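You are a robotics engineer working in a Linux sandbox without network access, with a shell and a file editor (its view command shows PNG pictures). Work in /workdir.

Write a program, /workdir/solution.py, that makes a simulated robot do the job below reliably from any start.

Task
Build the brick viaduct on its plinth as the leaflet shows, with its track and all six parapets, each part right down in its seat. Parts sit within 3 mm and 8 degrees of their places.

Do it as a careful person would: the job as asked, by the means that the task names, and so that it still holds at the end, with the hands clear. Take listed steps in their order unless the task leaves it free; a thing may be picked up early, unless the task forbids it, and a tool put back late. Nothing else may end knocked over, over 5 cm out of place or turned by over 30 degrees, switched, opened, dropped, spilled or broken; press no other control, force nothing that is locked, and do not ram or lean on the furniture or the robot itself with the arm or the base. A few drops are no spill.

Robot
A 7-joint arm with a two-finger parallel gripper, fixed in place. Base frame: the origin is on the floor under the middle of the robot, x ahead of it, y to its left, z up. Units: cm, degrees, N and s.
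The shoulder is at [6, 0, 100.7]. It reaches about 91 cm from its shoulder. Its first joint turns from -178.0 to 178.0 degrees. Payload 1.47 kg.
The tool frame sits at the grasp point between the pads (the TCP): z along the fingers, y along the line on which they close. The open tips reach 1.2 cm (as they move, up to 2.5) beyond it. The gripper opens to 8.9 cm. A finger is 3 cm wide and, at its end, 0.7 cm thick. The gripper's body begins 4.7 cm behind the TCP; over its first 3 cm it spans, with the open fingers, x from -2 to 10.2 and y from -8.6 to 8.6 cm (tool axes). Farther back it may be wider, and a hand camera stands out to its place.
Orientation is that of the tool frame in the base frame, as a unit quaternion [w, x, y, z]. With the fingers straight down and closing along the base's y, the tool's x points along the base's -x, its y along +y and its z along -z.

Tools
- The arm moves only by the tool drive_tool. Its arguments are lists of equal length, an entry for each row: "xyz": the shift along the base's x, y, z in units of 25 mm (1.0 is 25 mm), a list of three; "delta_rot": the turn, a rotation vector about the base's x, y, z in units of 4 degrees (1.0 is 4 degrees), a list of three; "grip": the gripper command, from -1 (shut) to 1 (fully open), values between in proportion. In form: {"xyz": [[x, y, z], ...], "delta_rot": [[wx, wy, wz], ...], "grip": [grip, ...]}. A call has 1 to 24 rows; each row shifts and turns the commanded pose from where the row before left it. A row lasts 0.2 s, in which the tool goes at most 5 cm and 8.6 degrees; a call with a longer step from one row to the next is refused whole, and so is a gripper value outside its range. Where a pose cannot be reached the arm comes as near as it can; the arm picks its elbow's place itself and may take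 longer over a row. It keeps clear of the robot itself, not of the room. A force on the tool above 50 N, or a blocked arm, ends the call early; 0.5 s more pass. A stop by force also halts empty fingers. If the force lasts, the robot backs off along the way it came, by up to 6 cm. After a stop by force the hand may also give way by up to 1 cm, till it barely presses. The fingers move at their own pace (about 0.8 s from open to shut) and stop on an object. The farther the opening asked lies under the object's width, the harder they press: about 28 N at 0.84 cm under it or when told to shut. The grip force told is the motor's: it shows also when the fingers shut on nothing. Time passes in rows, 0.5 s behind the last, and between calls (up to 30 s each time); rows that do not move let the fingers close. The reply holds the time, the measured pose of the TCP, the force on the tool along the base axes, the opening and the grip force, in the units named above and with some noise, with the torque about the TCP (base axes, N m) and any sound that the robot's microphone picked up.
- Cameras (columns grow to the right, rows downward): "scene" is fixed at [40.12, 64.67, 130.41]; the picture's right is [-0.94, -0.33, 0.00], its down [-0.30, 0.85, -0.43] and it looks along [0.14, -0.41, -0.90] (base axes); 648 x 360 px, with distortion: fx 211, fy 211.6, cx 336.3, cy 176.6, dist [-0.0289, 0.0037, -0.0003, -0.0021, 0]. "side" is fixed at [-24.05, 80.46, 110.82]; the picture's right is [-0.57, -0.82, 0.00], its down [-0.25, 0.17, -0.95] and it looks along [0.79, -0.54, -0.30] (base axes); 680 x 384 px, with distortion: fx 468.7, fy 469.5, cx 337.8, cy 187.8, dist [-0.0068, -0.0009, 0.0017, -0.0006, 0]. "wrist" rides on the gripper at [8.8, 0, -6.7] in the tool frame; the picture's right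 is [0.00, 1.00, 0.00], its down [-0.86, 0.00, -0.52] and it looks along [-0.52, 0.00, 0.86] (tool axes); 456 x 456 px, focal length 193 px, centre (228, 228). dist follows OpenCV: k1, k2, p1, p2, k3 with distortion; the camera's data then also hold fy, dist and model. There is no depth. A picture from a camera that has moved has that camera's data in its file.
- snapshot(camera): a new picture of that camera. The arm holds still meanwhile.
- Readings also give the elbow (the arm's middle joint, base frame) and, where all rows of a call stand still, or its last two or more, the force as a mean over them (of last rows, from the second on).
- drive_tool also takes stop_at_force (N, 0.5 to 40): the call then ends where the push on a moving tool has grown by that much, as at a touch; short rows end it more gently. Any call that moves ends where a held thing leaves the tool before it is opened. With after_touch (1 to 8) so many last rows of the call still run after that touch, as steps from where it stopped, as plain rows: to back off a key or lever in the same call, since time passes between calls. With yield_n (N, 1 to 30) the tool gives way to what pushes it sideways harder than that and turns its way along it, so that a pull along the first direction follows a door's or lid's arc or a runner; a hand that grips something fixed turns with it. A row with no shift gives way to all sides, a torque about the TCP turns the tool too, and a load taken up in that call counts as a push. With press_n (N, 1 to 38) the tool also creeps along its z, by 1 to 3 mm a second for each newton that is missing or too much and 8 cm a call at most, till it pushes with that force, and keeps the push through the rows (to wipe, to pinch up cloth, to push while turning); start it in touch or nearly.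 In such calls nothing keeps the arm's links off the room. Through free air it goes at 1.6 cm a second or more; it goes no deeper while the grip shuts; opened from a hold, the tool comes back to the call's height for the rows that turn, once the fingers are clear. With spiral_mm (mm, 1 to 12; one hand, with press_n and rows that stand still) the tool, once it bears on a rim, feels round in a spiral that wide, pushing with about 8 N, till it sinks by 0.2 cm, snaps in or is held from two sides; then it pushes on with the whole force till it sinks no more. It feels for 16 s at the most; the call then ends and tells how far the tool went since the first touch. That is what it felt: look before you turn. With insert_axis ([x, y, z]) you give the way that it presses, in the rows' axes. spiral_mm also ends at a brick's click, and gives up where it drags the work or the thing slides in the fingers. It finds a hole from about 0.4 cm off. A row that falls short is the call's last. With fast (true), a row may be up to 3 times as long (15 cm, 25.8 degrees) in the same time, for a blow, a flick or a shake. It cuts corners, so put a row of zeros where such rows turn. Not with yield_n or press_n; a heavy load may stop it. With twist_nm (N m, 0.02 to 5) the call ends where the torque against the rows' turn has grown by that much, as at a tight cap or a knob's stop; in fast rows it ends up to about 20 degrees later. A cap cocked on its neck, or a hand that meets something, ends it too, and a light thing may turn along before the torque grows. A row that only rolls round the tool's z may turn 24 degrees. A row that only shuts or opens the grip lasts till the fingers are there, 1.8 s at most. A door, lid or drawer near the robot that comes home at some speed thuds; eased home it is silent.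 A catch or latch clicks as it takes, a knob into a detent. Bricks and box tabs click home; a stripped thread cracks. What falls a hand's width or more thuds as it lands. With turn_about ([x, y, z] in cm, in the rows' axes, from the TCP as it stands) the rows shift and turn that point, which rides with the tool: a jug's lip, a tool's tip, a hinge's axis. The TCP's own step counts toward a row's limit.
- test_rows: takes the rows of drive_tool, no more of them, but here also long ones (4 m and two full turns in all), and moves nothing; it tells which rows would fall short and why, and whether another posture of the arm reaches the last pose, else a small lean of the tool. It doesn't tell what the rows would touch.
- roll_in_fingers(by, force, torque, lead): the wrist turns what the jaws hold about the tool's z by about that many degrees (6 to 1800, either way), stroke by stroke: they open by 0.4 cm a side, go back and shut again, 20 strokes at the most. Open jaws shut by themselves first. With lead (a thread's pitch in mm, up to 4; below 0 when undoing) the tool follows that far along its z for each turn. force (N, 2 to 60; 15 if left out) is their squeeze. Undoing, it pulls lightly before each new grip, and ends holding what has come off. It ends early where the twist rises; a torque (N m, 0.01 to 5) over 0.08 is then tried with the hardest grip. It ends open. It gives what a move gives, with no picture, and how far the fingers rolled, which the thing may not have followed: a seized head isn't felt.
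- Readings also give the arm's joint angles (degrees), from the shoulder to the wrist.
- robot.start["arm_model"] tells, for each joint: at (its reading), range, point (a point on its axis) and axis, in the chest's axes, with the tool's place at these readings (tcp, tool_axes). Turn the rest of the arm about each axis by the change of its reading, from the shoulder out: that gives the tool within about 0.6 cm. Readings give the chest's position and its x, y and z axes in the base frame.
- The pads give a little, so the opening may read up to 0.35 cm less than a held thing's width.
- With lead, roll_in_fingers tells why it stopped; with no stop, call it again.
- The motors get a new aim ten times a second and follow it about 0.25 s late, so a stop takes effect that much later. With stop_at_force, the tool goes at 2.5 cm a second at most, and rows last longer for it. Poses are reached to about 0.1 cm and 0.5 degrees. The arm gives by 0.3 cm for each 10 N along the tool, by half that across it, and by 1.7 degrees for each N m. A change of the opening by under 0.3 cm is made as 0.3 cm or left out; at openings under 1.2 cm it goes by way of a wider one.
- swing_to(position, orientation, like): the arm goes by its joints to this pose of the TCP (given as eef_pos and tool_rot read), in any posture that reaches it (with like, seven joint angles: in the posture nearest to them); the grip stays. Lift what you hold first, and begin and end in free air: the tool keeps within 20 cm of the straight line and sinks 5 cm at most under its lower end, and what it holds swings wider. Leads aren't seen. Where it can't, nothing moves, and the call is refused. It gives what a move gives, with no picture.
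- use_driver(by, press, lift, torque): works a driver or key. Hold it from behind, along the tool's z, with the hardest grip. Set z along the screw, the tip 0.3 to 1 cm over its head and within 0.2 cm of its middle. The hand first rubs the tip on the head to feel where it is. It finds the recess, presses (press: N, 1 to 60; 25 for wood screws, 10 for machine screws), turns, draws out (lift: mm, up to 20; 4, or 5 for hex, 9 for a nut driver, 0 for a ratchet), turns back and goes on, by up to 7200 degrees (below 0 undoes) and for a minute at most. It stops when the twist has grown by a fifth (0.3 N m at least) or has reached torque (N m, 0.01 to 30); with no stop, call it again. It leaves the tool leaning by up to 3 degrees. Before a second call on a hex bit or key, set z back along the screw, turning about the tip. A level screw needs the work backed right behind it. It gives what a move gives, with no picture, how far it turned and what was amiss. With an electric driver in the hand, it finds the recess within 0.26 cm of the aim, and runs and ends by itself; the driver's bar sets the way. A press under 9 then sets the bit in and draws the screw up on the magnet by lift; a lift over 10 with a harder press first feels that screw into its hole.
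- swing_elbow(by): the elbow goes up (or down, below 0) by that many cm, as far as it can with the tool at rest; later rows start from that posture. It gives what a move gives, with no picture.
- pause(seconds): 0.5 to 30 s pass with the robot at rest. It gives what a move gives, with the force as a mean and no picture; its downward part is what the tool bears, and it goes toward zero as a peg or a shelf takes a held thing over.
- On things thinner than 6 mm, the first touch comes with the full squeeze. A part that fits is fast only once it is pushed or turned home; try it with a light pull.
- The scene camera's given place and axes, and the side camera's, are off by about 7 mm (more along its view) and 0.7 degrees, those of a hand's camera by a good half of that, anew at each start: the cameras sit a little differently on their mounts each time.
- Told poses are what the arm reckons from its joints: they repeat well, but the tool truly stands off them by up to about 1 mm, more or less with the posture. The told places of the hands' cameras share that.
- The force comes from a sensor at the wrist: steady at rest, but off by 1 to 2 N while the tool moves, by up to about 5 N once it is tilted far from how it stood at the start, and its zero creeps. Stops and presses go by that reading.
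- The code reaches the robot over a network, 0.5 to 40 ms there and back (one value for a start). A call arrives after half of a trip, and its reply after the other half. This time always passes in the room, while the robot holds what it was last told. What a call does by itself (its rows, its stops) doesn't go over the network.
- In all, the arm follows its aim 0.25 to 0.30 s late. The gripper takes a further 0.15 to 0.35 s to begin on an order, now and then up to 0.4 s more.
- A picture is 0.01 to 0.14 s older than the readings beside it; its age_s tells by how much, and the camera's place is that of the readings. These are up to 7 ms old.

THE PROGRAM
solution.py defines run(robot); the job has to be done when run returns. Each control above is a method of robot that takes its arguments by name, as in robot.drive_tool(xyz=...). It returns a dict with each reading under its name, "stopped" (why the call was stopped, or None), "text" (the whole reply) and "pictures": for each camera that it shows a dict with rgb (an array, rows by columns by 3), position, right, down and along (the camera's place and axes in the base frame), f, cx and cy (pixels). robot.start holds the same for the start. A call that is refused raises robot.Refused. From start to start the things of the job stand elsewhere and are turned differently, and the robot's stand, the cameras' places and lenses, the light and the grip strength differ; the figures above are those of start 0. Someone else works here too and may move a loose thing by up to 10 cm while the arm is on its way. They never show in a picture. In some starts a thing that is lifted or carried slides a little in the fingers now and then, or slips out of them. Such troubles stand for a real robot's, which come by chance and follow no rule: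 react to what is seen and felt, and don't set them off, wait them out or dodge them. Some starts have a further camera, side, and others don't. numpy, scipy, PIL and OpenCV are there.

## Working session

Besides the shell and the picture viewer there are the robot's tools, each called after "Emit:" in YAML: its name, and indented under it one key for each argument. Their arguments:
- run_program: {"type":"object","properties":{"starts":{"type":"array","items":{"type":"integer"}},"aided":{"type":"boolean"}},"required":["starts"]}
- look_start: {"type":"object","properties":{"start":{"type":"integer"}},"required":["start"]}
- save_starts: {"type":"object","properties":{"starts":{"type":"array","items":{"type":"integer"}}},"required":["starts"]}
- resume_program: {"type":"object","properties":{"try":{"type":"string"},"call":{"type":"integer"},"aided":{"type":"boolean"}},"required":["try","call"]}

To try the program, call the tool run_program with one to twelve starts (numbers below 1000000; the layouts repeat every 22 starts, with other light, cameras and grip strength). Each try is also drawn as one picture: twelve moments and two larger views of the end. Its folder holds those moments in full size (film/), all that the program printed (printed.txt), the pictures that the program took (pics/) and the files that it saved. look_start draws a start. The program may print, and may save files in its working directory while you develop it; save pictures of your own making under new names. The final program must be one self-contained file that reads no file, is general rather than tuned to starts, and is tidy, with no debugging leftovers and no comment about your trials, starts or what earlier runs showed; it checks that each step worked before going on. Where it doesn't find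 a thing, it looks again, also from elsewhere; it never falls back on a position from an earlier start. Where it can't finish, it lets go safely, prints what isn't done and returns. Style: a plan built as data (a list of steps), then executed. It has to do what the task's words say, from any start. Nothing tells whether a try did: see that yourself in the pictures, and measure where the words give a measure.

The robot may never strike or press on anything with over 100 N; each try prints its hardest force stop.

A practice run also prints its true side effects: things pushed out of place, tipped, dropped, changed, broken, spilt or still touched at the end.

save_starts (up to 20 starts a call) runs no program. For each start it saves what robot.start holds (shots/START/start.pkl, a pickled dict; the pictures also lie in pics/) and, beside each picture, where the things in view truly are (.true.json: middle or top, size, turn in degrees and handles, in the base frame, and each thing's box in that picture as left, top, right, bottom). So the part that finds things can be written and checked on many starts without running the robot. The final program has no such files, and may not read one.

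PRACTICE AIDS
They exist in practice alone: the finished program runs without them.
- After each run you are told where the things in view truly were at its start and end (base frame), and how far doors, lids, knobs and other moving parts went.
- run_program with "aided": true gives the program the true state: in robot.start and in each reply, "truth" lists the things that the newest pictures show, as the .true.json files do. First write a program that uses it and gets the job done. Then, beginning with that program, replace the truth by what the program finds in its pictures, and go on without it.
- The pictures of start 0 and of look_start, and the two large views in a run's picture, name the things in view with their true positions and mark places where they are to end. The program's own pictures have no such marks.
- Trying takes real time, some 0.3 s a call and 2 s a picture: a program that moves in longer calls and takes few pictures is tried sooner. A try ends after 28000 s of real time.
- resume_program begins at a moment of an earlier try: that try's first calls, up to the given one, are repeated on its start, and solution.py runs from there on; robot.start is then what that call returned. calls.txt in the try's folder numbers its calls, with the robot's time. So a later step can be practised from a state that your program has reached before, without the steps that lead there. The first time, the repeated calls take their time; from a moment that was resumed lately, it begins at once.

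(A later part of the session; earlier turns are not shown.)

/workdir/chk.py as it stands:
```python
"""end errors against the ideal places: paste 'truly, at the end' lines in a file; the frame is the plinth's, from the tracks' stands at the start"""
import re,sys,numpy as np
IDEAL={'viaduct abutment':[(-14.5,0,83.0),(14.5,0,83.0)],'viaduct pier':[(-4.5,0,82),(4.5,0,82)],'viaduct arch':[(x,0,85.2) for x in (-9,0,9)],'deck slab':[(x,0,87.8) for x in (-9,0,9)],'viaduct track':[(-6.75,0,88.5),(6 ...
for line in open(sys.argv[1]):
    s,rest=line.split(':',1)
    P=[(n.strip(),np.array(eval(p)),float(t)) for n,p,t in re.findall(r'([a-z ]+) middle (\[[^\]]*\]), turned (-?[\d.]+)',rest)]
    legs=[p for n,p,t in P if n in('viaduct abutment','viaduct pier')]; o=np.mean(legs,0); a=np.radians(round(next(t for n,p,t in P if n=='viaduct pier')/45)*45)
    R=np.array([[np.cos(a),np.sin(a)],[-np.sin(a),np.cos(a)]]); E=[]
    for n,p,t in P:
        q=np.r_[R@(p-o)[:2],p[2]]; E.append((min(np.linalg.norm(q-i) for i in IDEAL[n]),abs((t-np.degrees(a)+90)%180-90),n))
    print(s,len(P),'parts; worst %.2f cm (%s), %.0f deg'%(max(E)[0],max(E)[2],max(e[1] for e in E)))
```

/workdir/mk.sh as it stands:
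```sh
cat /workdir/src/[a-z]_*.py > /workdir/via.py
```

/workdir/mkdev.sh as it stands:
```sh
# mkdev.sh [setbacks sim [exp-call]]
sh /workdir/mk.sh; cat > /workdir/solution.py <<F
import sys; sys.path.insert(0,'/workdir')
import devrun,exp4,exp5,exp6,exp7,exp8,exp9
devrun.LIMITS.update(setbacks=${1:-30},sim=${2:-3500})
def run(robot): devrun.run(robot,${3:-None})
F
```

View /workdir/v/m.png

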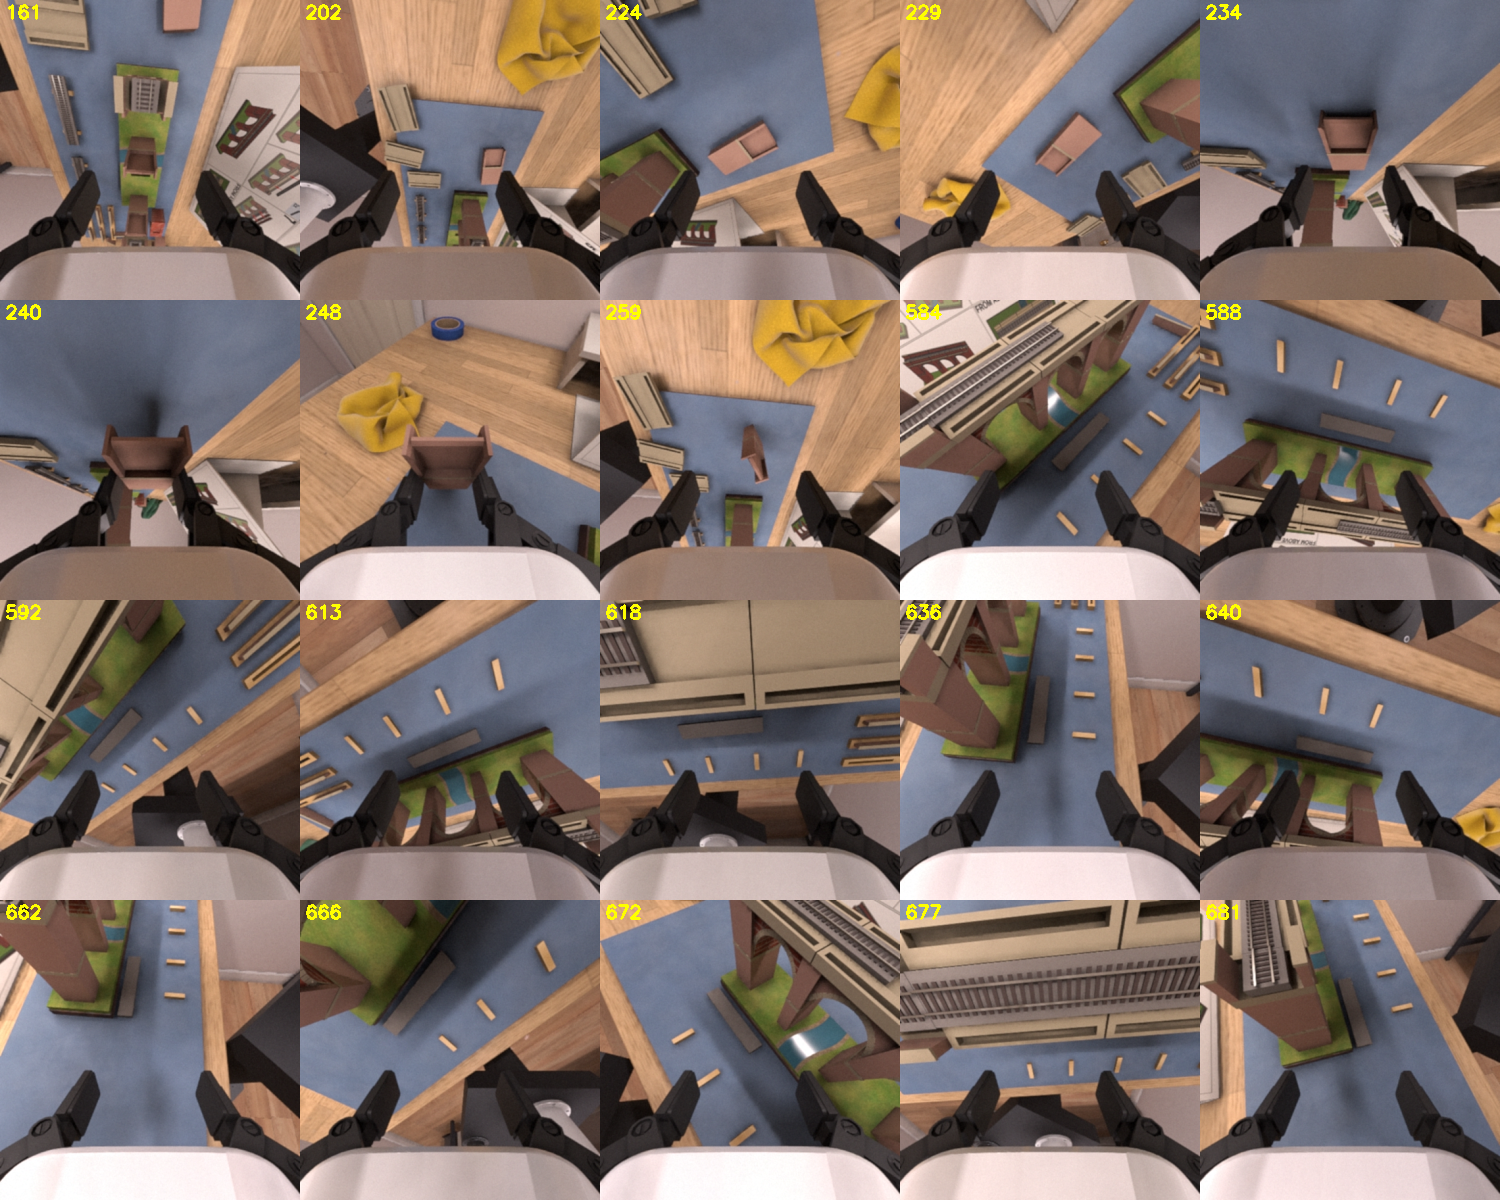

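Emit:
run_program:
  starts: [440,441,442,443,444,445]

```text
start 440: the program ran to its end; ended at 1165 s after 715 calls; force stops 0; side effects: none; picture: runs/042_start440/film.png
truly, at the start (base frame, cm): viaduct abutment middle [33.4, 64.2, 81.6], turned 90.0 degrees; viaduct pier middle [33.5, 51.1, 80.6], turned 60.0 degrees; viaduct track middle [42.4, 26.9, 76.3], turned -45.0 degrees; viaduct abutment middle [40.8, 48.3, 81.6], turned 165.0 degrees; viaduct pier middle [45.8, 53.6, 80.6], turned -92.0 degrees; viaduct track middle [54.4, 14.8, 76.3], turned -45.0 degrees; viaduct arch middle [84.1, 12.9, 77.6], turned 141.0 degrees; deck slab middle [19.3, 53.0, 75.7], turned 26.0 degrees; parapet wall middle [65.5, 1.7, 76.4], turned -45.0 degrees; parapet wall middle [79.4, 19.2, 76.0], turned -153.0 degrees; viaduct arch middle [88.8, -0.1, 77.0], turned -167.0 degrees; deck slab middle [26.0, 43.9, 75.8], turned -98.0 degrees; parapet wall middle [68.3, 4.5, 76.4], turned -45.0 degrees; parapet wall middle [82.1, -9.0, 74.8], turned -130.0 degrees; viaduct arch middle [80.3, 8.1, 77.6], turned -45.0 degrees; deck slab middle [33.9, 37.5, 75.8], turned 45.0 degrees
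truly, at the end (base frame, cm): viaduct abutment middle [69.6, 21.6, 83.0], turned 135.0 degrees; viaduct pier middle [62.6, 28.7, 82.0], turned 135.0 degrees; viaduct track middle [54.7, 36.6, 88.5], turned -45.0 degrees; viaduct abutment middle [49.2, 42.1, 83.0], turned -45.0 degrees; viaduct pier middle [56.2, 35.0, 82.0], turned -45.0 degrees; viaduct track middle [64.3, 27.1, 88.5], turned -45.0 degrees; viaduct arch middle [59.5, 31.9, 85.2], turned 135.0 degrees; deck slab middle [65.8, 25.5, 87.8], turned 135.0 degrees; parapet wall middle [61.2, 33.5, 88.8], turned -45.0 degrees; parapet wall middle [64.2, 23.9, 88.8], turned 135.0 degrees; viaduct arch middle [65.8, 25.5, 85.2], turned 135.0 degrees; deck slab middle [59.5, 31.9, 87.8], turned -45.0 degrees; parapet wall middle [54.7, 39.9, 88.8], turned -45.0 degrees; parapet wall middle [57.9, 30.3, 88.8], turned -45.0 degrees; viaduct arch middle [53.1, 38.2, 85.2], turned -45.0 degrees; deck slab middle [53.1, 38.2, 87.8], turned 135.0 degrees
the fingers missed the deck
the near middle parapet is not right in its seat
the viaduct is built

start 441: the program ran to its end; ended at 1232 s after 788 calls; force stops 0; side effects: none; picture: runs/042_start441/film.png
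truly, at the start (base frame, cm): viaduct abutment middle [34.6, 57.9, 81.6], turned -111.0 degrees; viaduct pier middle [30.4, 50.2, 80.6], turned -45.0 degrees; viaduct track middle [42.4, 19.8, 76.3], turned -45.0 degrees; viaduct abutment middle [45.2, 46.8, 81.6], turned 67.0 degrees; viaduct pier middle [20.7, 56.9, 76.4], turned 56.0 degrees; viaduct track middle [54.4, 7.8, 76.3], turned -45.0 degrees; viaduct arch middle [82.0, 11.3, 77.6], turned -45.0 degrees; deck slab middle [21.1, 45.9, 75.8], turned -57.0 degrees; parapet wall middle [65.5, -5.4, 76.4], turned -45.0 degrees; parapet wall middle [73.8, -13.7, 76.4], turned -45.0 degrees; viaduct arch middle [90.2, 3.2, 77.6], turned -45.0 degrees; deck slab middle [27.9, 36.4, 75.8], turned 45.0 degrees; parapet wall middle [68.3, -2.5, 76.4], turned -45.0 degrees; parapet wall middle [79.6, -10.8, 75.8], turned 141.0 degrees; viaduct arch middle [80.3, 1.1, 77.6], turned -45.0 degrees; deck slab middle [30.3, 26.4, 75.8], turned 28.0 degrees
truly, at the end (base frame, cm): viaduct abutment middle [49.2, 35.0, 83.0], turned -45.0 degrees; viaduct pier middle [56.3, 27.9, 82.0], turned -45.0 degrees; viaduct track middle [54.6, 29.6, 88.5], turned -45.0 degrees; viaduct abutment middle [69.7, 14.5, 83.0], turned 135.0 degrees; viaduct pier middle [62.6, 21.6, 82.0], turned -45.0 degrees; viaduct track middle [64.2, 19.9, 88.5], turned -45.0 degrees; viaduct arch middle [59.4, 24.8, 85.2], turned -45.0 degrees; deck slab middle [59.4, 24.7, 87.8], turned -45.0 degrees; parapet wall middle [54.7, 32.8, 88.8], turned -45.0 degrees; parapet wall middle [61.1, 26.3, 88.8], turned -45.0 degrees; viaduct arch middle [65.8, 18.4, 85.2], turned 135.0 degrees; deck slab middle [53.1, 31.1, 87.8], turned -45.0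 degrees; parapet wall middle [51.5, 29.5, 88.8], turned -45.0 degrees; parapet wall middle [57.8, 23.1, 88.8], turned 135.0 degrees; viaduct arch middle [53.1, 31.1, 85.2], turned -45.0 degrees; deck slab middle [65.7, 18.4, 87.8], turned -45.0 degrees
the viaduct is built

start 442: the program ran to its end; ended at 1583 s after 975 calls; force stops 0; side effects: none; picture: runs/042_start442/film.png
truly, at the start (base frame, cm): viaduct abutment middle [29.1, 63.7, 81.6], turned -162.0 degrees; viaduct pier middle [12.2, 66.2, 76.4], turned -129.0 degrees; viaduct track middle [35.4, 26.9, 76.3], turned -45.0 degrees; viaduct abutment middle [26.2, 53.0, 81.6], turned -143.0 degrees; viaduct pier middle [37.9, 49.9, 80.6], turned -22.0 degrees; viaduct track middle [47.4, 14.8, 76.3], turned -45.0 degrees; viaduct arch middle [75.0, 18.4, 77.6], turned -45.0 degrees; deck slab middle [11.3, 54.0, 75.4], turned -3.0 degrees; parapet wall middle [58.4, 1.7, 76.4], turned -45.0 degrees; parapet wall middle [66.8, -6.6, 76.4], turned -45.0 degrees; viaduct arch middle [83.1, 10.3, 77.6], turned -45.0 degrees; deck slab middle [20.9, 43.5, 75.8], turned 45.0 degrees; parapet wall middle [80.5, 0.1, 76.0], turned -84.0 degrees; parapet wall middle [69.6, -3.8, 76.4], turned -45.0 degrees; viaduct arch middle [69.9, 9.9, 77.6], turned -17.0 degrees; deck slab middle [26.9, 37.5, 75.8], turned 45.0 degrees
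truly, at the end (base frame, cm): viaduct abutment middle [62.6, 21.6, 83.0], turned 135.0 degrees; viaduct pier middle [55.6, 28.6, 82.0], turned -45.0 degrees; viaduct track middle [47.6, 36.7, 88.5], turned -45.0 degrees; viaduct abutment middle [42.1, 42.0, 83.0], turned -45.0 degrees; viaduct pier middle [49.2, 35.0, 82.0], turned -45.0 degrees; viaduct track middle [57.2, 27.1, 88.5], turned -45.0 degrees; viaduct arch middle [52.4, 31.9, 85.2], turned -45.0 degrees; deck slab middle [52.4, 31.9, 87.8], turned -45.0 degrees; parapet wall middle [47.6, 39.8, 88.8], turned -45.0 degrees; parapet wall middle [50.8, 30.3, 88.8], turned -45.0 degrees; viaduct arch middle [58.7, 25.5, 85.2], turned -45.0 degrees; deck slab middle [58.8, 25.5, 87.8], turned 135.0 degrees; parapet wall middle [57.2, 23.9, 88.8], turned 135.0 degrees; parapet wall middle [44.4, 36.6, 88.8], turned -45.0 degrees; viaduct arch middle [46.0, 38.2, 85.2], turned -45.0 degrees; deck slab middle [46.0, 38.2, 87.8], turned -45.0 degrees
the pier has left the fingers
the deck is not where it was
the deck has left the fingers
the deck has left the fingers
the parapet has left the fingers
the parapet has left the fingers
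the parapet has left the fingers
the parapet has left the fingers
the viaduct is built

start 443: the program ran to its end; ended at 891 s after 543 calls; force stops 0; side effects: none; picture: runs/042_start443/film.png
truly, at the start (base frame, cm): viaduct abutment middle [54.2, 14.2, 81.6], turned 30.0 degrees; viaduct pier middle [52.4, 1.9, 80.6], turned 13.0 degrees; viaduct track middle [34.0, -16.0, 76.3], turned -90.0 degrees; viaduct abutment middle [34.6, 29.5, 76.5], turned 30.0 degrees; viaduct pier middle [53.9, 8.1, 80.6], turned -94.0 degrees; viaduct track middle [34.0, -33.0, 76.3], turned -90.0 degrees; viaduct arch middle [51.4, -50.9, 77.6], turned -174.0 degrees; deck slab middle [31.3, 15.8, 75.8], turned -94.0 degrees; parapet wall middle [32.5, -50.1, 76.4], turned -90.0 degrees; parapet wall middle [33.8, -69.5, 74.8], turned -22.0 degrees; viaduct arch middle [56.0, -61.5, 77.6], turned -90.0 degrees; deck slab middle [35.5, 6.0, 75.8], turned 0.0 degrees; parapet wall middle [36.5, -50.1, 76.4], turned -90.0 degrees; parapet wall middle [36.5, -61.9, 76.4], turned -90.0 degrees; viaduct arch middle [47.4, -61.5, 77.6], turned 69.0 degrees; deck slab middle [37.5, -2.7, 75.8], turned -2.0 degrees
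truly, at the end (base frame, cm): viaduct abutment middle [49.5, -10.0, 83.0], turned -90.0 degrees; viaduct pier middle [49.6, -29.0, 82.0], turned 90.0 degrees; viaduct track middle [49.5, -31.2, 88.5], turned -89.0 degrees; viaduct abutment middle [49.5, -39.0, 83.0], turned 89.0 degrees; viaduct pier middle [49.5, -20.0, 82.0], turned -90.0 degrees; viaduct track middle [49.6, -17.7, 88.5], turned -91.0 degrees; viaduct arch middle [49.6, -15.5, 85.2], turned -90.0 degrees; deck slab middle [49.6, -33.5, 87.8], turned -90.0 degrees; parapet wall middle [51.9, -15.5, 88.8], turned -90.0 degrees; parapet wall middle [47.3, -33.4, 88.8], turned -90.0 degrees; viaduct arch middle [49.5, -33.4, 85.2], turned -90.0 degrees; deck slab middle [49.6, -15.5, 87.8], turned -90.0 degrees; parapet wall middle [51.9, -33.5, 88.8], turned -90.0 degrees; parapet wall middle [47.3, -15.5, 88.8], turned -90.0 degrees; viaduct arch middle [49.5, -24.5, 85.2], turned 90.0 degrees; deck slab middle [49.5, -24.5, 87.8], turned -90.0 degrees
the viaduct is built

start 444: the program ran to its end; ended at 1256 s after 740 calls; force stops 0; side effects: none; picture: runs/042_start444/film.png
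truly, at the start (base frame, cm): viaduct abutment middle [23.5, 50.9, 81.6], turned 43.0 degrees; viaduct pier middle [37.5, 46.5, 80.6], turned -46.0 degrees; viaduct track middle [35.4, 19.8, 76.3], turned -45.0 degrees; viaduct abutment middle [33.5, 39.1, 81.6], turned -83.0 degrees; viaduct pier middle [31.6, 48.0, 80.6], turned -63.0 degrees; viaduct track middle [47.4, 7.8, 76.3], turned -45.0 degrees; viaduct arch middle [75.0, 11.3, 77.6], turned -45.0 degrees; deck slab middle [11.9, 46.7, 75.4], turned 41.0 degrees; parapet wall middle [58.4, -5.4, 76.4], turned -45.0 degrees; parapet wall middle [80.7, -10.8, 74.8], turned 42.0 degrees; viaduct arch middle [85.6, -0.7, 77.0], turned -25.0 degrees; deck slab middle [17.9, 39.2, 75.8], turned -32.0 degrees; parapet wall middle [61.2, -2.5, 76.4], turned -45.0 degrees; parapet wall middle [72.3, -21.0, 74.3], turned 177.0 degrees; viaduct arch middle [73.2, 1.1, 77.6], turned -45.0 degrees; deck slab middle [26.9, 30.4, 75.8], turned 45.0 degrees
truly, at the end (base frame, cm): viaduct abutment middle [62.6, 14.5, 83.0], turned 135.0 degrees; viaduct pier middle [49.2, 28.0, 82.0], turned -45.0 degrees; viaduct track middle [57.2, 20.0, 88.5], turned -45.0 degrees; viaduct abutment middle [42.1, 35.0, 83.0], turned -45.0 degrees; viaduct pier middle [55.5, 21.6, 82.0], turned -45.0 degrees; viaduct track middle [47.6, 29.6, 88.5], turned -45.0 degrees; viaduct arch middle [46.0, 31.2, 85.2], turned -45.0 degrees; deck slab middle [58.7, 18.4, 87.8], turned 135.0 degrees; parapet wall middle [54.0, 26.5, 88.8], turned -45.0 degrees; parapet wall middle [44.3, 29.6, 88.8], turned -45.0 degrees; viaduct arch middle [58.7, 18.5, 85.2], turned -45.0 degrees; deck slab middle [52.4, 24.8, 87.8], turned -45.0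 degrees; parapet wall middle [47.6, 32.8, 88.8], turned -45.0 degrees; parapet wall middle [57.1, 16.8, 88.8], turned -45.0 degrees; viaduct arch middle [52.4, 24.8, 85.2], turned -45.0 degrees; deck slab middle [46.0, 31.2, 87.8], turned 135.0 degrees
the pier has left the fingers
the track has left the fingers
the viaduct is built

start 445: the program ran to its end; ended at 1017 s after 637 calls; force stops 0; side effects: none; picture: runs/042_start445/film.png
truly, at the start (base frame, cm): viaduct abutment middle [36.2, 33.9, 81.6], turned -76.0 degrees; viaduct pier middle [29.4, 43.8, 80.6], turned -60.0 degrees; viaduct track middle [38.9, 16.3, 76.3], turned -45.0 degrees; viaduct abutment middle [38.9, 47.4, 81.6], turned -45.0 degrees; viaduct pier middle [35.1, 52.7, 80.6], turned -131.0 degrees; viaduct track middle [50.9, 4.2, 76.3], turned -45.0 degrees; viaduct arch middle [78.5, 7.8, 77.6], turned -45.0 degrees; deck slab middle [15.8, 37.7, 75.8], turned -150.0 degrees; parapet wall middle [61.9, -8.9, 76.4], turned -45.0 degrees; parapet wall middle [70.3, -17.3, 76.4], turned -45.0 degrees; viaduct arch middle [83.6, -17.1, 76.4], turned -119.0 degrees; deck slab middle [24.4, 32.9, 75.8], turned 45.0 degrees; parapet wall middle [64.8, -6.1, 76.4], turned -45.0 degrees; parapet wall middle [85.6, -6.8, 76.0], turned -80.0 degrees; viaduct arch middle [76.7, -2.5, 77.6], turned -45.0 degrees; deck slab middle [30.4, 26.9, 75.8], turned 45.0 degrees
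truly, at the end (base frame, cm): viaduct abutment middle [66.1, 10.9, 83.0], turned 135.0 degrees; viaduct pier middle [52.7, 24.4, 82.0], turned -45.0 degrees; viaduct track middle [60.7, 16.6, 88.5], turned -45.0 degrees; viaduct abutment middle [45.6, 31.4, 83.0], turned -45.0 degrees; viaduct pier middle [59.1, 18.0, 82.0], turned -45.0 degrees; viaduct track middle [51.1, 26.1, 88.5], turned -45.0 degrees; viaduct arch middle [56.0, 21.2, 85.2], turned -45.0 degrees; deck slab middle [56.0, 21.3, 87.8], turned 135.0 degrees; parapet wall middle [51.1, 29.3, 88.8], turned -45.0 degrees; parapet wall middle [57.6, 22.9, 88.8], turned -45.0 degrees; viaduct arch middle [62.3, 14.8, 85.2], turned 135.0 degrees; deck slab middle [49.5, 27.6, 87.8], turned -45.0 degrees; parapet wall middle [47.9, 26.0, 88.8], turned -45.0 degrees; parapet wall middle [60.7, 13.3, 88.8], turned -45.0 degrees; viaduct arch middle [49.5, 27.5, 85.2], turned -45.0 degrees; deck slab middle [62.3, 14.9, 87.8], turned 135.0 degrees
the fingers missed the parapet
the viaduct is built
```

```bash
cd /workdir && cat > e042.txt <<'E'
440: viaduct abutment middle [69.6, 21.6, 83.0], turned 135.0 degrees; viaduct pier middle [62.6, 28.7, 82.0], turned 135.0 degrees; viaduct track middle [54.7, 36.6, 88.5], turned -45.0 degrees; viaduct abutment middle [49.2, 42.1, 83.0], turned -45.0 degrees; viaduct pier middle [56.2, 35.0, 82.0], turned -45.0 degrees; viaduct track middle [64.3, 27.1, 88.5], turned -45.0 degrees; viaduct arch middle [59.5, 31.9, 85.2], turned 135.0 degrees; deck slab middle [65.8, 25.5, 87.8], turned 135.0 degrees; parapet wall middle [61.2, 33.5, 88.8], turned -45.0 degrees; parapet wall middle [64.2, 23.9, 88.8], turned 135.0 degrees; viaduct arch middle [65.8, 25.5, 85.2],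 turned 135.0 degrees; deck slab middle [59.5, 31.9, 87.8], turned -45.0 degrees; parapet wall middle [54.7, 39.9, 88.8], turned -45.0 degrees; parapet wall middle [57.9, 30.3, 88.8], turned -45.0 degrees; viaduct arch middle [53.1, 38.2, 85.2], turned -45.0 degrees; deck slab middle [53.1, 38.2, 87.8], turned 135.0 degrees
441: viaduct abutment middle [49.2, 35.0, 83.0], turned -45.0 degrees; viaduct pier middle [56.3, 27.9, 82.0], turned -45.0 degrees; viaduct track middle [54.6, 29.6, 88.5], turned -45.0 degrees; viaduct abutment middle [69.7, 14.5, 83.0], turned 135.0 degrees; viaduct pier middle [62.6, 21.6, 82.0], turned -45.0 degrees; viaduct track middle [64.2, 19.9, 88.5], turned -45.0 degrees; viaduct arch middle [59.4, 24.8, 85.2], turned -45.0 degrees; deck slab middle [59.4, 24.7, 87.8], turned -45.0 degrees; parapet wall middle [54.7, 32.8, 88.8], turned -45.0 degrees; parapet wall middle [61.1, 26.3, 88.8], turned -45.0 degrees; viaduct arch middle [65.8, 18.4, 85.2], turned 135.0 degrees; deck slab middle [53.1, 31.1, 87.8], turned -45.0 degrees; parapet wall middle [51.5, 29.5, 88.8], turned -45.0 degrees; parapet wall middle [57.8, 23.1, 88.8], turned 135.0 degrees; viaduct arch middle [53.1, 31.1, 85.2], turned -45.0 degrees; deck slab middle [65.7, 18.4, 87.8], turned -45.0 degrees
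442: viaduct abutment middle [62.6, 21.6, 83.0], turned 135.0 degrees; viaduct pier middle [55.6, 28.6, 82.0], turned -45.0 degrees; viaduct track middle [47.6, 36.7, 88.5], turned -45.0 degrees; viaduct abutment middle [42.1, 42.0, 83.0], turned -45.0 degrees; viaduct pier middle [49.2, 35.0, 82.0], turned -45.0 degrees; viaduct track middle [57.2, 27.1, 88.5], turned -45.0 degrees; viaduct arch middle [52.4, 31.9, 85.2], turned -45.0 degrees; deck slab middle [52.4, 31.9, 87.8], turned -45.0 degrees; parapet wall middle [47.6, 39.8, 88.8], turned -45.0 degrees; parapet wall middle [50.8, 30.3, 88.8], turned -45.0 degrees; viaduct arch middle [58.7, 25.5, 85.2], turned -45.0 degrees; deck slab middle [58.8, 25.5, 87.8], turned 135.0 degrees; parapet wall middle [57.2, 23.9, 88.8], turned 135.0 degrees; parapet wall middle [44.4, 36.6, 88.8], turned -45.0 degrees; viaduct arch middle [46.0, 38.2, 85.2], turned -45.0 degrees; deck slab middle [46.0, 38.2, 87.8], turned -45.0 degrees
443: viaduct abutment middle [49.5, -10.0, 83.0], turned -90.0 degrees; viaduct pier middle [49.6, -29.0, 82.0], turned 90.0 degrees; viaduct track middle [49.5, -31.2, 88.5], turned -89.0 degrees; viaduct abutment middle [49.5, -39.0, 83.0], turned 89.0 degrees; viaduct pier middle [49.5, -20.0, 82.0], turned -90.0 degrees; viaduct track middle [49.6, -17.7, 88.5], turned -91.0 degrees; viaduct arch middle [49.6, -15.5, 85.2], turned -90.0 degrees; deck slab middle [49.6, -33.5, 87.8], turned -90.0 degrees; parapet wall middle [51.9, -15.5, 88.8], turned -90.0 degrees; parapet wall middle [47.3, -33.4, 88.8], turned -90.0 degrees; viaduct arch middle [49.5, -33.4, 85.2], turned -90.0 degrees; deck slab middle [49.6, -15.5, 87.8], turned -90.0 degrees; parapet wall middle [51.9, -33.5, 88.8],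 turned -90.0 degrees; parapet wall middle [47.3, -15.5, 88.8], turned -90.0 degrees; viaduct arch middle [49.5, -24.5, 85.2], turned 90.0 degrees; deck slab middle [49.5, -24.5, 87.8], turned -90.0 degrees
444: viaduct abutment middle [62.6, 14.5, 83.0], turned 135.0 degrees; viaduct pier middle [49.2, 28.0, 82.0], turned -45.0 degrees; viaduct track middle [57.2, 20.0, 88.5], turned -45.0 degrees; viaduct abutment middle [42.1, 35.0, 83.0], turned -45.0 degrees; viaduct pier middle [55.5, 21.6, 82.0], turned -45.0 degrees; viaduct track middle [47.6, 29.6, 88.5], turned -45.0 degrees; viaduct arch middle [46.0, 31.2, 85.2], turned -45.0 degrees; deck slab middle [58.7, 18.4, 87.8], turned 135.0 degrees; parapet wall middle [54.0, 26.5, 88.8], turned -45.0 degrees; parapet wall middle [44.3, 29.6, 88.8], turned -45.0 degrees; viaduct arch middle [58.7, 18.5, 85.2], turned -45.0 degrees; deck slab middle [52.4, 24.8, 87.8], turned -45.0 degrees; parapet wall middle [47.6, 32.8, 88.8], turned -45.0 degrees; parapet wall middle [57.1, 16.8, 88.8], turned -45.0 degrees; viaduct arch middle [52.4, 24.8, 85.2], turned -45.0 degrees; deck slab middle [46.0, 31.2, 87.8], turned 135.0 degrees
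445: viaduct abutment middle [66.1, 10.9, 83.0], turned 135.0 degrees; viaduct pier middle [52.7, 24.4, 82.0], turned -45.0 degrees; viaduct track middle [60.7, 16.6, 88.5], turned -45.0 degrees; viaduct abutment middle [45.6, 31.4, 83.0], turned -45.0 degrees; viaduct pier middle [59.1, 18.0, 82.0], turned -45.0 degrees; viaduct track middle [51.1, 26.1, 88.5], turned -45.0 degrees; viaduct arch middle [56.0, 21.2, 85.2], turned -45.0 degrees; deck slab middle [56.0, 21.3, 87.8], turned 135.0 degrees; parapet wall middle [51.1, 29.3, 88.8], turned -45.0 degrees; parapet wall middle [57.6, 22.9, 88.8], turned -45.0 degrees; viaduct arch middle [62.3, 14.8, 85.2], turned 135.0 degrees; deck slab middle [49.5, 27.6, 87.8], turned -45.0 degrees; parapet wall middle [47.9, 26.0, 88.8], turned -45.0 degrees; parapet wall middle [60.7, 13.3, 88.8], turned -45.0 degrees; viaduct arch middle [49.5, 27.5, 85.2], turned -45.0 degrees; deck slab middle [62.3, 14.9, 87.8], turned 135.0 degrees
E
python chk.py e042.txt; cat > ends.py <<'E'
import sys,glob,cv2,numpy as np,os
ims=[]
for d in sorted(sum((glob.glob('runs/'+p) for p in sys.argv[1:]),[])):
    f=sorted(glob.glob(d+'/pics/*_wrist.png'),key=lambda p:int(os.path.basename(p).split('_')[0]))[-4]
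    im=cv2.imread(f)[:340].copy(); cv2.putText(im,d[-3:],(5,20),0,0.7,(0,255,255),2); ims.append(im)
while len(ims)%4: ims.append(0*ims[0])
cv2.imwrite('v/m.png',np.vstack([np.hstack(ims[i:i+4]) for i in range(0,len(ims),4)]))
E
python ends.py '041_*' '042_*'
```

```text
440 16 parts; worst 0.18 cm (parapet wall), 0 deg
441 16 parts; worst 0.11 cm (deck slab), 0 deg
442 16 parts; worst 0.14 cm (parapet wall), 0 deg
443 16 parts; worst 0.13 cm (parapet wall), 1 deg
444 16 parts; worst 0.11 cm (parapet wall), 0 deg
445 16 parts; worst 0.20 cm (viaduct track), 0 deg
```

View /workdir/v/m.png

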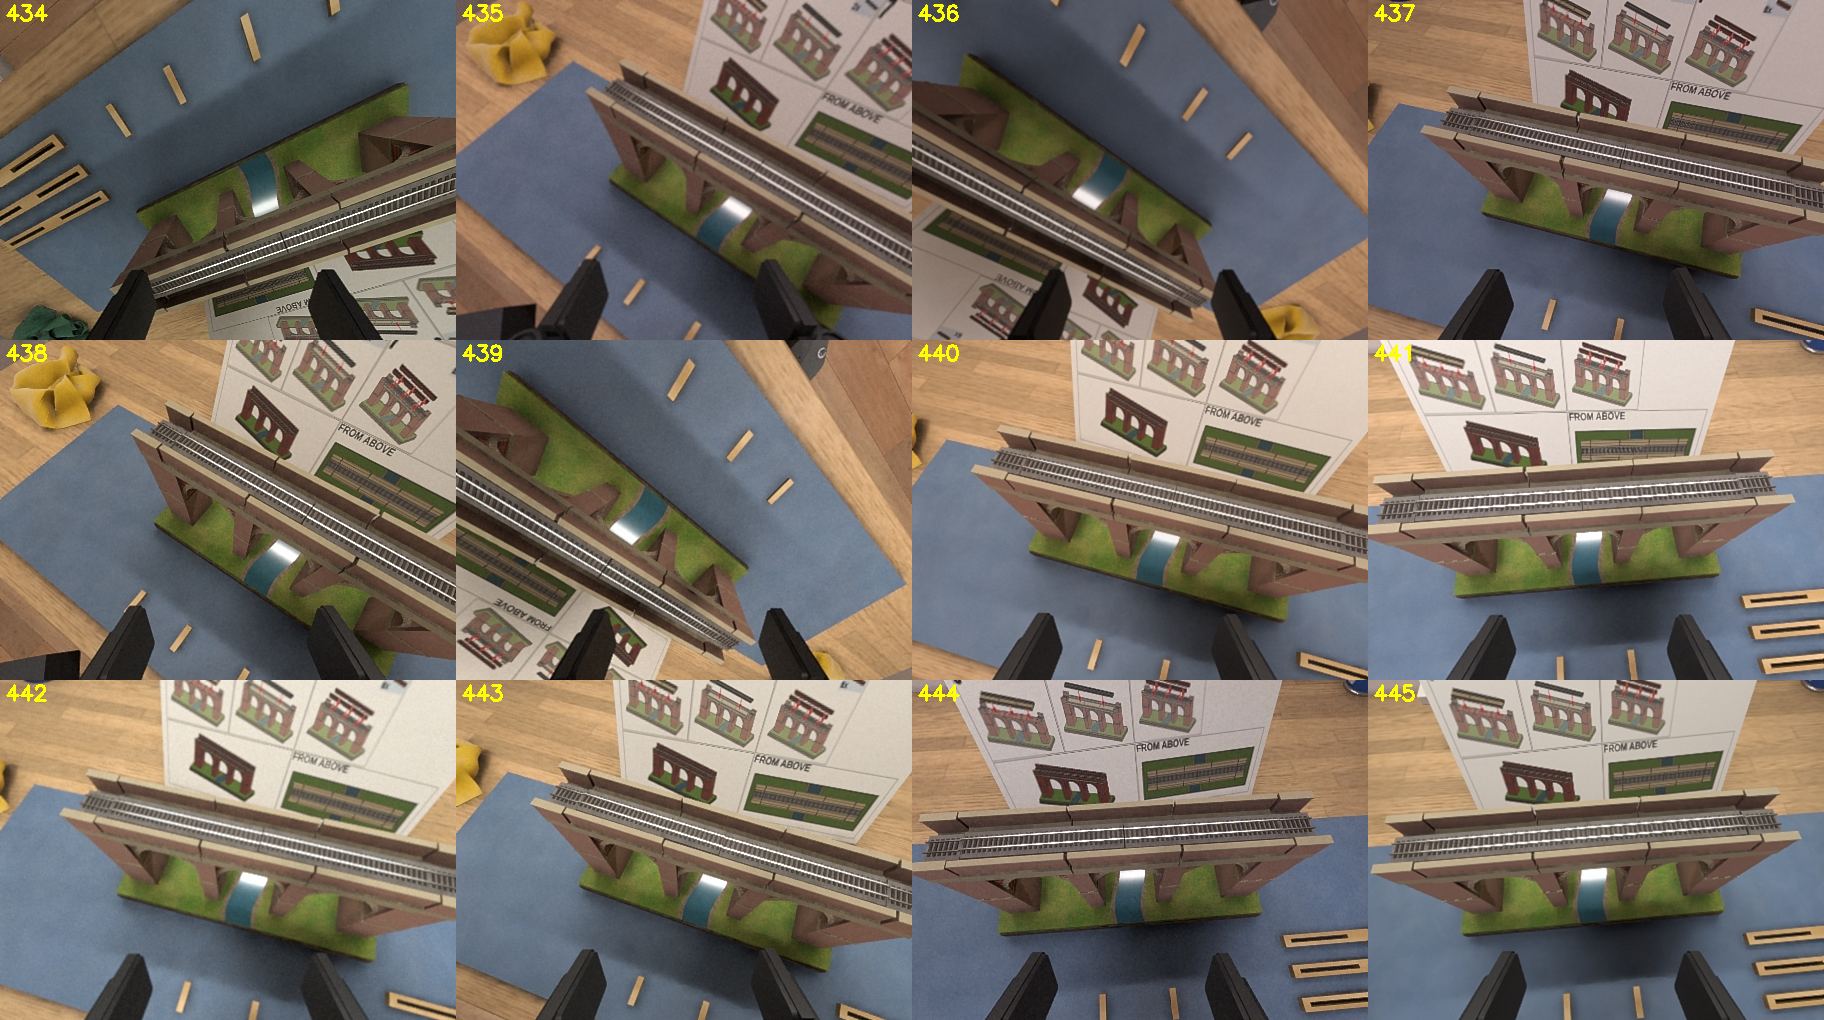

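```bash
cd /workdir && cmp solution.py final_041.py && cp -r src src_final041
sh mkdev.sh 30 2200 && free -m | head -2
```

```text
               total        used        free      shared  buff/cache   available
Mem:            3984         396        3430          13         421        3587
```

Emit:
run_program:
  starts: [435,446,447,448,449,450]
  aided: true

```text
start 435: the program ran to its end; ended at 1022 s after 643 calls; force stops 0; side effects: none; picture: runs/043_start435/film.png
truly, at the start (base frame, cm): viaduct abutment middle [25.0, 62.3, 81.6], turned -143.0 degrees; viaduct pier middle [23.6, 54.3, 80.6], turned 37.0 degrees; viaduct track middle [31.8, 23.3, 76.3], turned -45.0 degrees; viaduct abutment middle [31.5, 45.8, 81.6], turned -97.0 degrees; viaduct pier middle [19.1, 50.6, 80.6], turned -29.0 degrees; viaduct track middle [43.8, 11.3, 76.3], turned -45.0 degrees; viaduct arch middle [71.4, 14.8, 77.6], turned -45.0 degrees; deck slab middle [6.7, 43.9, 75.8], turned -33.0 degrees; parapet wall middle [71.9, -0.5, 76.2], turned 48.0 degrees; parapet wall middle [63.2, -10.2, 76.4], turned -45.0 degrees; viaduct arch middle [86.3, 3.9, 77.0], turned -51.0 degrees; deck slab middle [14.3, 36.1, 75.8], turned -147.0 degrees; parapet wall middle [57.7, 1.0, 76.4], turned -45.0 degrees; parapet wall middle [66.0, -7.4, 76.4], turned -45.0 degrees; viaduct arch middle [78.9, -4.9, 77.0], turned 159.0 degrees; deck slab middle [23.3, 33.9, 75.8], turned 45.0 degrees
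truly, at the end (base frame, cm): viaduct abutment middle [59.1, 18.0, 83.0], turned 135.0 degrees; viaduct pier middle [45.6, 31.5, 82.0], turned -45.0 degrees; viaduct track middle [53.6, 23.5, 88.5], turned -45.0 degrees; viaduct abutment middle [38.5, 38.6, 83.0], turned -45.0 degrees; viaduct pier middle [52.0, 25.1, 82.0], turned -45.0 degrees; viaduct track middle [44.0, 33.1, 88.5], turned -45.0 degrees; viaduct arch middle [42.5, 34.7, 85.2], turned -45.0 degrees; deck slab middle [48.8, 28.3, 87.8], turned -45.0 degrees; parapet wall middle [53.6, 20.3, 88.8], turned 135.0 degrees; parapet wall middle [56.9, 23.5, 88.8], turned -45.0 degrees; viaduct arch middle [55.3, 21.9, 85.2], turned 135.0 degrees; deck slab middle [42.5, 34.7, 87.8], turned 135.0 degrees; parapet wall middle [50.4, 29.9, 88.8], turned -46.0 degrees; parapet wall middle [40.9, 33.1, 88.8], turned -45.0 degrees; viaduct arch middle [48.9, 28.3, 85.2], turned 135.0 degrees; deck slab middle [55.3, 21.9, 87.8], turned 135.0 degrees
the track has left the fingers
the parapet has left the fingers
the viaduct is built
calls 643 sim 1022 real 1057 cpu 109

start 446: the program ran to its end; ended at 1321 s after 806 calls; force stops 0; side effects: none; picture: runs/043_start446/film.png
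truly, at the start (base frame, cm): viaduct abutment middle [16.9, 52.4, 81.6], turned 138.0 degrees; viaduct pier middle [16.7, 68.2, 80.6], turned -12.0 degrees; viaduct track middle [28.3, 33.9, 76.3], turned -45.0 degrees; viaduct abutment middle [28.1, 62.4, 81.6], turned 31.0 degrees; viaduct pier middle [27.4, 51.5, 80.6], turned 104.0 degrees; viaduct track middle [40.3, 21.9, 76.3], turned -45.0 degrees; viaduct arch middle [67.9, 25.5, 77.6], turned -45.0 degrees; deck slab middle [6.3, 60.2, 75.8], turned 22.0 degrees; parapet wall middle [51.3, 8.8, 76.4], turned -45.0 degrees; parapet wall middle [59.7, 0.4, 76.4], turned -45.0 degrees; viaduct arch middle [79.8, 12.8, 77.6], turned 41.0 degrees; deck slab middle [9.3, 46.9, 75.8], turned 39.0 degrees; parapet wall middle [68.9, 10.1, 76.0], turned -142.0 degrees; parapet wall middle [66.3, 2.0, 76.0], turned -46.0 degrees; viaduct arch middle [61.6, 12.7, 77.6], turned -144.0 degrees; deck slab middle [19.8, 44.5, 75.8], turned 45.0 degrees
truly, at the end (base frame, cm): viaduct abutment middle [55.5, 28.6, 83.0], turned 135.0 degrees; viaduct pier middle [42.1, 42.1, 82.0], turned -45.0 degrees; viaduct track middle [50.2, 34.1, 88.5], turned -45.0 degrees; viaduct abutment middle [35.1, 49.1, 83.0], turned -45.0 degrees; viaduct pier middle [48.5, 35.7, 82.0], turned 135.0 degrees; viaduct track middle [40.6, 43.7, 88.5], turned -45.0 degrees; viaduct arch middle [45.3, 39.0, 85.2], turned -45.0 degrees; deck slab middle [51.7, 32.6, 87.8], turned -45.0 degrees; parapet wall middle [47.0, 40.5, 88.8], turned -45.0 degrees; parapet wall middle [40.6, 46.9, 88.8], turned -45.0 degrees; viaduct arch middle [51.7, 32.6, 85.2], turned -45.0 degrees; deck slab middle [45.4, 39.0, 87.8], turned -45.0 degrees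; parapet wall middle [37.3, 43.7, 88.8], turned 135.0 degrees; parapet wall middle [43.8, 37.3, 88.8], turned -45.0 degrees; viaduct arch middle [39.0, 45.3, 85.2], turned 135.0 degrees; deck slab middle [39.0, 45.3, 87.8], turned 135.0 degrees
the arch has left the fingers
the deck has left the fingers
the deck has left the fingers
the parapet has left the fingers
the viaduct is built
calls 806 sim 1321 real 1248 cpu 101

start 447: the program ran to its end; ended at 1173 s after 734 calls; force stops 0; side effects: none; picture: runs/043_start447/film.png
truly, at the start (base frame, cm): viaduct abutment middle [22.6, 70.7, 81.6], turned -45.0 degrees; viaduct pier middle [15.0, 62.9, 80.6], turned 144.0 degrees; viaduct track middle [28.3, 33.9, 76.3], turned -45.0 degrees; viaduct abutment middle [29.0, 53.1, 81.6], turned 142.0 degrees; viaduct pier middle [25.0, 64.0, 80.6], turned 158.0 degrees; viaduct track middle [40.3, 21.9, 76.3], turned -45.0 degrees; viaduct arch middle [67.9, 25.5, 77.6], turned -45.0 degrees; deck slab middle [6.2, 56.1, 75.8], turned -94.0 degrees; parapet wall middle [51.3, 8.8, 76.4], turned -45.0 degrees; parapet wall middle [67.6, -3.8, 74.8], turned 18.0 degrees; viaduct arch middle [85.6, 14.6, 76.4], turned 62.0 degrees; deck slab middle [13.8, 50.6, 75.8], turned 45.0 degrees; parapet wall middle [54.2, 11.6, 76.4], turned -45.0 degrees; parapet wall middle [62.5, 3.3, 76.4], turned -45.0 degrees; viaduct arch middle [60.1, 20.2, 77.6], turned 45.0 degrees; deck slab middle [19.8, 44.5, 75.8], turned 45.0 degrees
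truly, at the end (base frame, cm): viaduct abutment middle [55.6, 28.6, 83.0], turned 135.0 degrees; viaduct pier middle [42.1, 42.1, 82.0], turned 135.0 degrees; viaduct track middle [40.5, 43.8, 88.5], turned -45.0 degrees; viaduct abutment middle [35.1, 49.1, 83.0], turned -45.0 degrees; viaduct pier middle [48.5, 35.7, 82.0], turned 135.0 degrees; viaduct track middle [50.1, 34.1, 88.5], turned -45.0 degrees; viaduct arch middle [39.0, 45.3, 85.2], turned -45.0 degrees; deck slab middle [45.3, 39.0, 87.8], turned -45.0 degrees; parapet wall middle [46.9, 40.6, 88.8], turned -46.0 degrees; parapet wall middle [43.7, 37.4, 88.8], turned -46.0 degrees; viaduct arch middle [51.7, 32.6, 85.2], turned -45.0 degrees; deck slab middle [39.0, 45.3, 87.8], turned -45.0 degrees; parapet wall middle [40.6, 46.9, 88.8], turned -45.0 degrees; parapet wall middle [37.4, 43.7, 88.8], turned -45.0 degrees; viaduct arch middle [45.3, 39.0, 85.2], turned 135.0 degrees; deck slab middle [51.7, 32.6, 87.8], turned 135.0 degrees
the arch is not where it was
the arch has left the fingers
the near right parapet is not right in its seat
the viaduct is built
calls 734 sim 1173 real 1149 cpu 79

start 448: the program ran to its end; ended at 904 s after 558 calls; force stops 0; side effects: none; picture: runs/043_start448/film.png
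truly, at the start (base frame, cm): viaduct abutment middle [44.5, 6.1, 81.6], turned -96.0 degrees; viaduct pier middle [47.9, 15.3, 80.6], turned -89.0 degrees; viaduct track middle [34.0, -11.0, 76.3], turned -90.0 degrees; viaduct abutment middle [55.5, 12.3, 81.6], turned -15.0 degrees; viaduct pier middle [54.2, 4.5, 80.6], turned 120.0 degrees; viaduct track middle [34.0, -28.0, 76.3], turned -90.0 degrees; viaduct arch middle [56.0, -45.0, 77.6], turned -90.0 degrees; deck slab middle [33.7, 23.4, 75.8], turned 60.0 degrees; parapet wall middle [32.5, -45.1, 76.4], turned -90.0 degrees; parapet wall middle [32.9, -66.2, 74.8], turned -141.0 degrees; viaduct arch middle [50.5, -59.0, 77.6], turned -48.0 degrees; deck slab middle [31.4, 12.4, 75.8], turned 160.0 degrees; parapet wall middle [36.5, -45.1, 76.4], turned -90.0 degrees; parapet wall middle [44.0, -65.9, 74.8], turned -167.0 degrees; viaduct arch middle [47.6, -49.3, 77.6], turned -19.0 degrees; deck slab middle [35.5, 2.5, 75.8], turned 0.0 degrees
truly, at the end (base frame, cm): viaduct abutment middle [49.5, -5.0, 83.0], turned -90.0 degrees; viaduct pier middle [49.5, -15.0, 82.0], turned -90.0 degrees; viaduct track middle [49.5, -26.3, 88.5], turned -90.0 degrees; viaduct abutment middle [49.5, -34.0, 83.0], turned 90.0 degrees; viaduct pier middle [49.5, -24.0, 82.0], turned 90.0 degrees; viaduct track middle [49.6, -12.8, 88.5], turned -90.0 degrees; viaduct arch middle [49.6, -10.5, 85.2], turned -90.0 degrees; deck slab middle [49.5, -19.5, 87.8], turned 90.0 degrees; parapet wall middle [51.9, -10.4, 88.8], turned -90.0 degrees; parapet wall middle [47.3, -10.4, 88.8], turned -91.0 degrees; viaduct arch middle [49.6, -28.5, 85.2], turned -90.0 degrees; deck slab middle [49.6, -28.6, 87.8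], turned 90.0 degrees; parapet wall middle [51.8, -28.6, 88.8], turned -90.0 degrees; parapet wall middle [47.3, -28.6, 88.8], turned -90.0 degrees; viaduct arch middle [49.6, -19.5, 85.2], turned -90.0 degrees; deck slab middle [49.6, -10.5, 87.8], turned 90.0 degrees
the viaduct is built
calls 558 sim 904 real 862 cpu 68

start 449: the program ran to its end; ended at 1086 s after 686 calls; force stops 0; side effects: none; picture: runs/043_start449/film.png
truly, at the start (base frame, cm): viaduct abutment middle [29.7, 56.6, 81.6], turned -45.0 degrees; viaduct pier middle [16.6, 52.7, 79.4], turned -24.0 degrees; viaduct track middle [35.4, 19.8, 76.3], turned -45.0 degrees; viaduct abutment middle [32.8, 38.8, 81.6], turned 41.0 degrees; viaduct pier middle [41.3, 46.7, 80.6], turned 40.0 degrees; viaduct track middle [47.4, 7.8, 76.3], turned -45.0 degrees; viaduct arch middle [68.5, 7.8, 77.6], turned 55.0 degrees; deck slab middle [10.2, 39.3, 75.8], turned 56.0 degrees; parapet wall middle [58.4, -5.4, 76.4], turned -45.0 degrees; parapet wall middle [81.7, -9.9, 74.8], turned 63.0 degrees; viaduct arch middle [87.3, -1.5, 77.0], turned -4.0 degrees; deck slab middle [28.4, 45.3, 75.8], turned 51.0 degrees; parapet wall middle [61.2, -2.5, 76.4], turned -45.0 degrees; parapet wall middle [69.6, -10.9, 76.4], turned -45.0 degrees; viaduct arch middle [73.2, 1.1, 77.6], turned -45.0 degrees; deck slab middle [26.9, 30.4, 75.8], turned 45.0 degrees
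truly, at the end (base frame, cm): viaduct abutment middle [42.1, 35.0, 83.0], turned -45.0 degrees; viaduct pier middle [49.2, 27.9, 82.0], turned -45.0 degrees; viaduct track middle [57.2, 20.0, 88.5], turned -45.0 degrees; viaduct abutment middle [62.6, 14.5, 83.0], turned 135.0 degrees; viaduct pier middle [55.5, 21.6, 82.0], turned -45.0 degrees; viaduct track middle [47.6, 29.6, 88.5], turned -45.0 degrees; viaduct arch middle [52.4, 24.8, 85.2], turned 135.0 degrees; deck slab middle [52.4, 24.8, 87.8], turned 135.0 degrees; parapet wall middle [47.6, 32.8, 88.8], turned -45.0 degrees; parapet wall middle [57.2, 16.8, 88.8], turned -45.0 degrees; viaduct arch middle [58.8, 18.4, 85.2], turned -45.0 degrees; deck slab middle [46.0, 31.2, 87.8], turned 135.0 degrees; parapet wall middle [44.4, 29.5, 88.8], turned -45.0 degrees; parapet wall middle [54.1, 26.4, 88.8], turned -45.0 degrees; viaduct arch middle [46.0, 31.2, 85.2], turned -45.0 degrees; deck slab middle [58.8, 18.4, 87.8], turned 135.0 degrees
the abutment has left the fingers
the abutment has left the fingers
the viaduct is built
calls 686 sim 1086 real 1011 cpu 96

start 450: the program ran to its end; ended at 881 s after 550 calls; force stops 0; side effects: none; picture: runs/043_start450/film.png
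truly, at the start (base frame, cm): viaduct abutment middle [32.0, 45.7, 81.6], turned -115.0 degrees; viaduct pier middle [26.2, 60.4, 80.6], turned -73.0 degrees; viaduct track middle [35.4, 26.9, 76.3], turned -45.0 degrees; viaduct abutment middle [39.5, 53.9, 81.6], turned 100.0 degrees; viaduct pier middle [33.1, 58.7, 80.6], turned 50.0 degrees; viaduct track middle [47.4, 14.8, 76.3], turned -45.0 degrees; viaduct arch middle [75.0, 18.4, 77.6], turned -45.0 degrees; deck slab middle [11.5, 46.5, 75.8], turned -153.0 degrees; parapet wall middle [58.4, 1.7, 76.4], turned -45.0 degrees; parapet wall middle [66.8, -6.6, 76.4], turned -45.0 degrees; viaduct arch middle [81.3, 3.5, 77.6], turned 64.0 degrees; deck slab middle [20.9, 43.5, 75.8], turned 45.0 degrees; parapet wall middle [61.2, 4.5, 76.4], turned -45.0 degrees; parapet wall middle [74.7, -10.6, 74.8], turned 41.0 degrees; viaduct arch middle [73.2, 8.1, 77.6], turned -45.0 degrees; deck slab middle [26.9, 37.5, 75.8], turned 45.0 degrees
truly, at the end (base frame, cm): viaduct abutment middle [42.1, 42.1, 83.0], turned -45.0 degrees; viaduct pier middle [49.2, 35.0, 82.0], turned -45.0 degrees; viaduct track middle [47.6, 36.7, 88.5], turned -45.0 degrees; viaduct abutment middle [62.6, 21.6, 83.0], turned 135.0 degrees; viaduct pier middle [55.5, 28.7, 82.0], turned 135.0 degrees; viaduct track middle [57.2, 27.1, 88.5], turned -45.0 degrees; viaduct arch middle [52.4, 31.9, 85.2], turned -45.0 degrees; deck slab middle [52.5, 31.9, 87.8], turned 135.0 degrees; parapet wall middle [60.4, 27.1, 88.8], turned -45.0 degrees; parapet wall middle [47.7, 39.9, 88.8], turned -45.0 degrees; viaduct arch middle [58.8, 25.5, 85.2], turned 135.0 degrees; deck slab middle [46.0, 38.3, 87.8], turned 135.0 degrees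; parapet wall middle [54.1, 33.4, 88.8], turned -45.0 degrees; parapet wall middle [44.4, 36.7, 88.8], turned -45.0 degrees; viaduct arch middle [46.0, 38.2, 85.2], turned -45.0 degrees; deck slab middle [58.8, 25.5, 87.8], turned 135.0 degrees
the arch is not where it was
the viaduct is built
calls 550 sim 881 real 910 cpu 81
```

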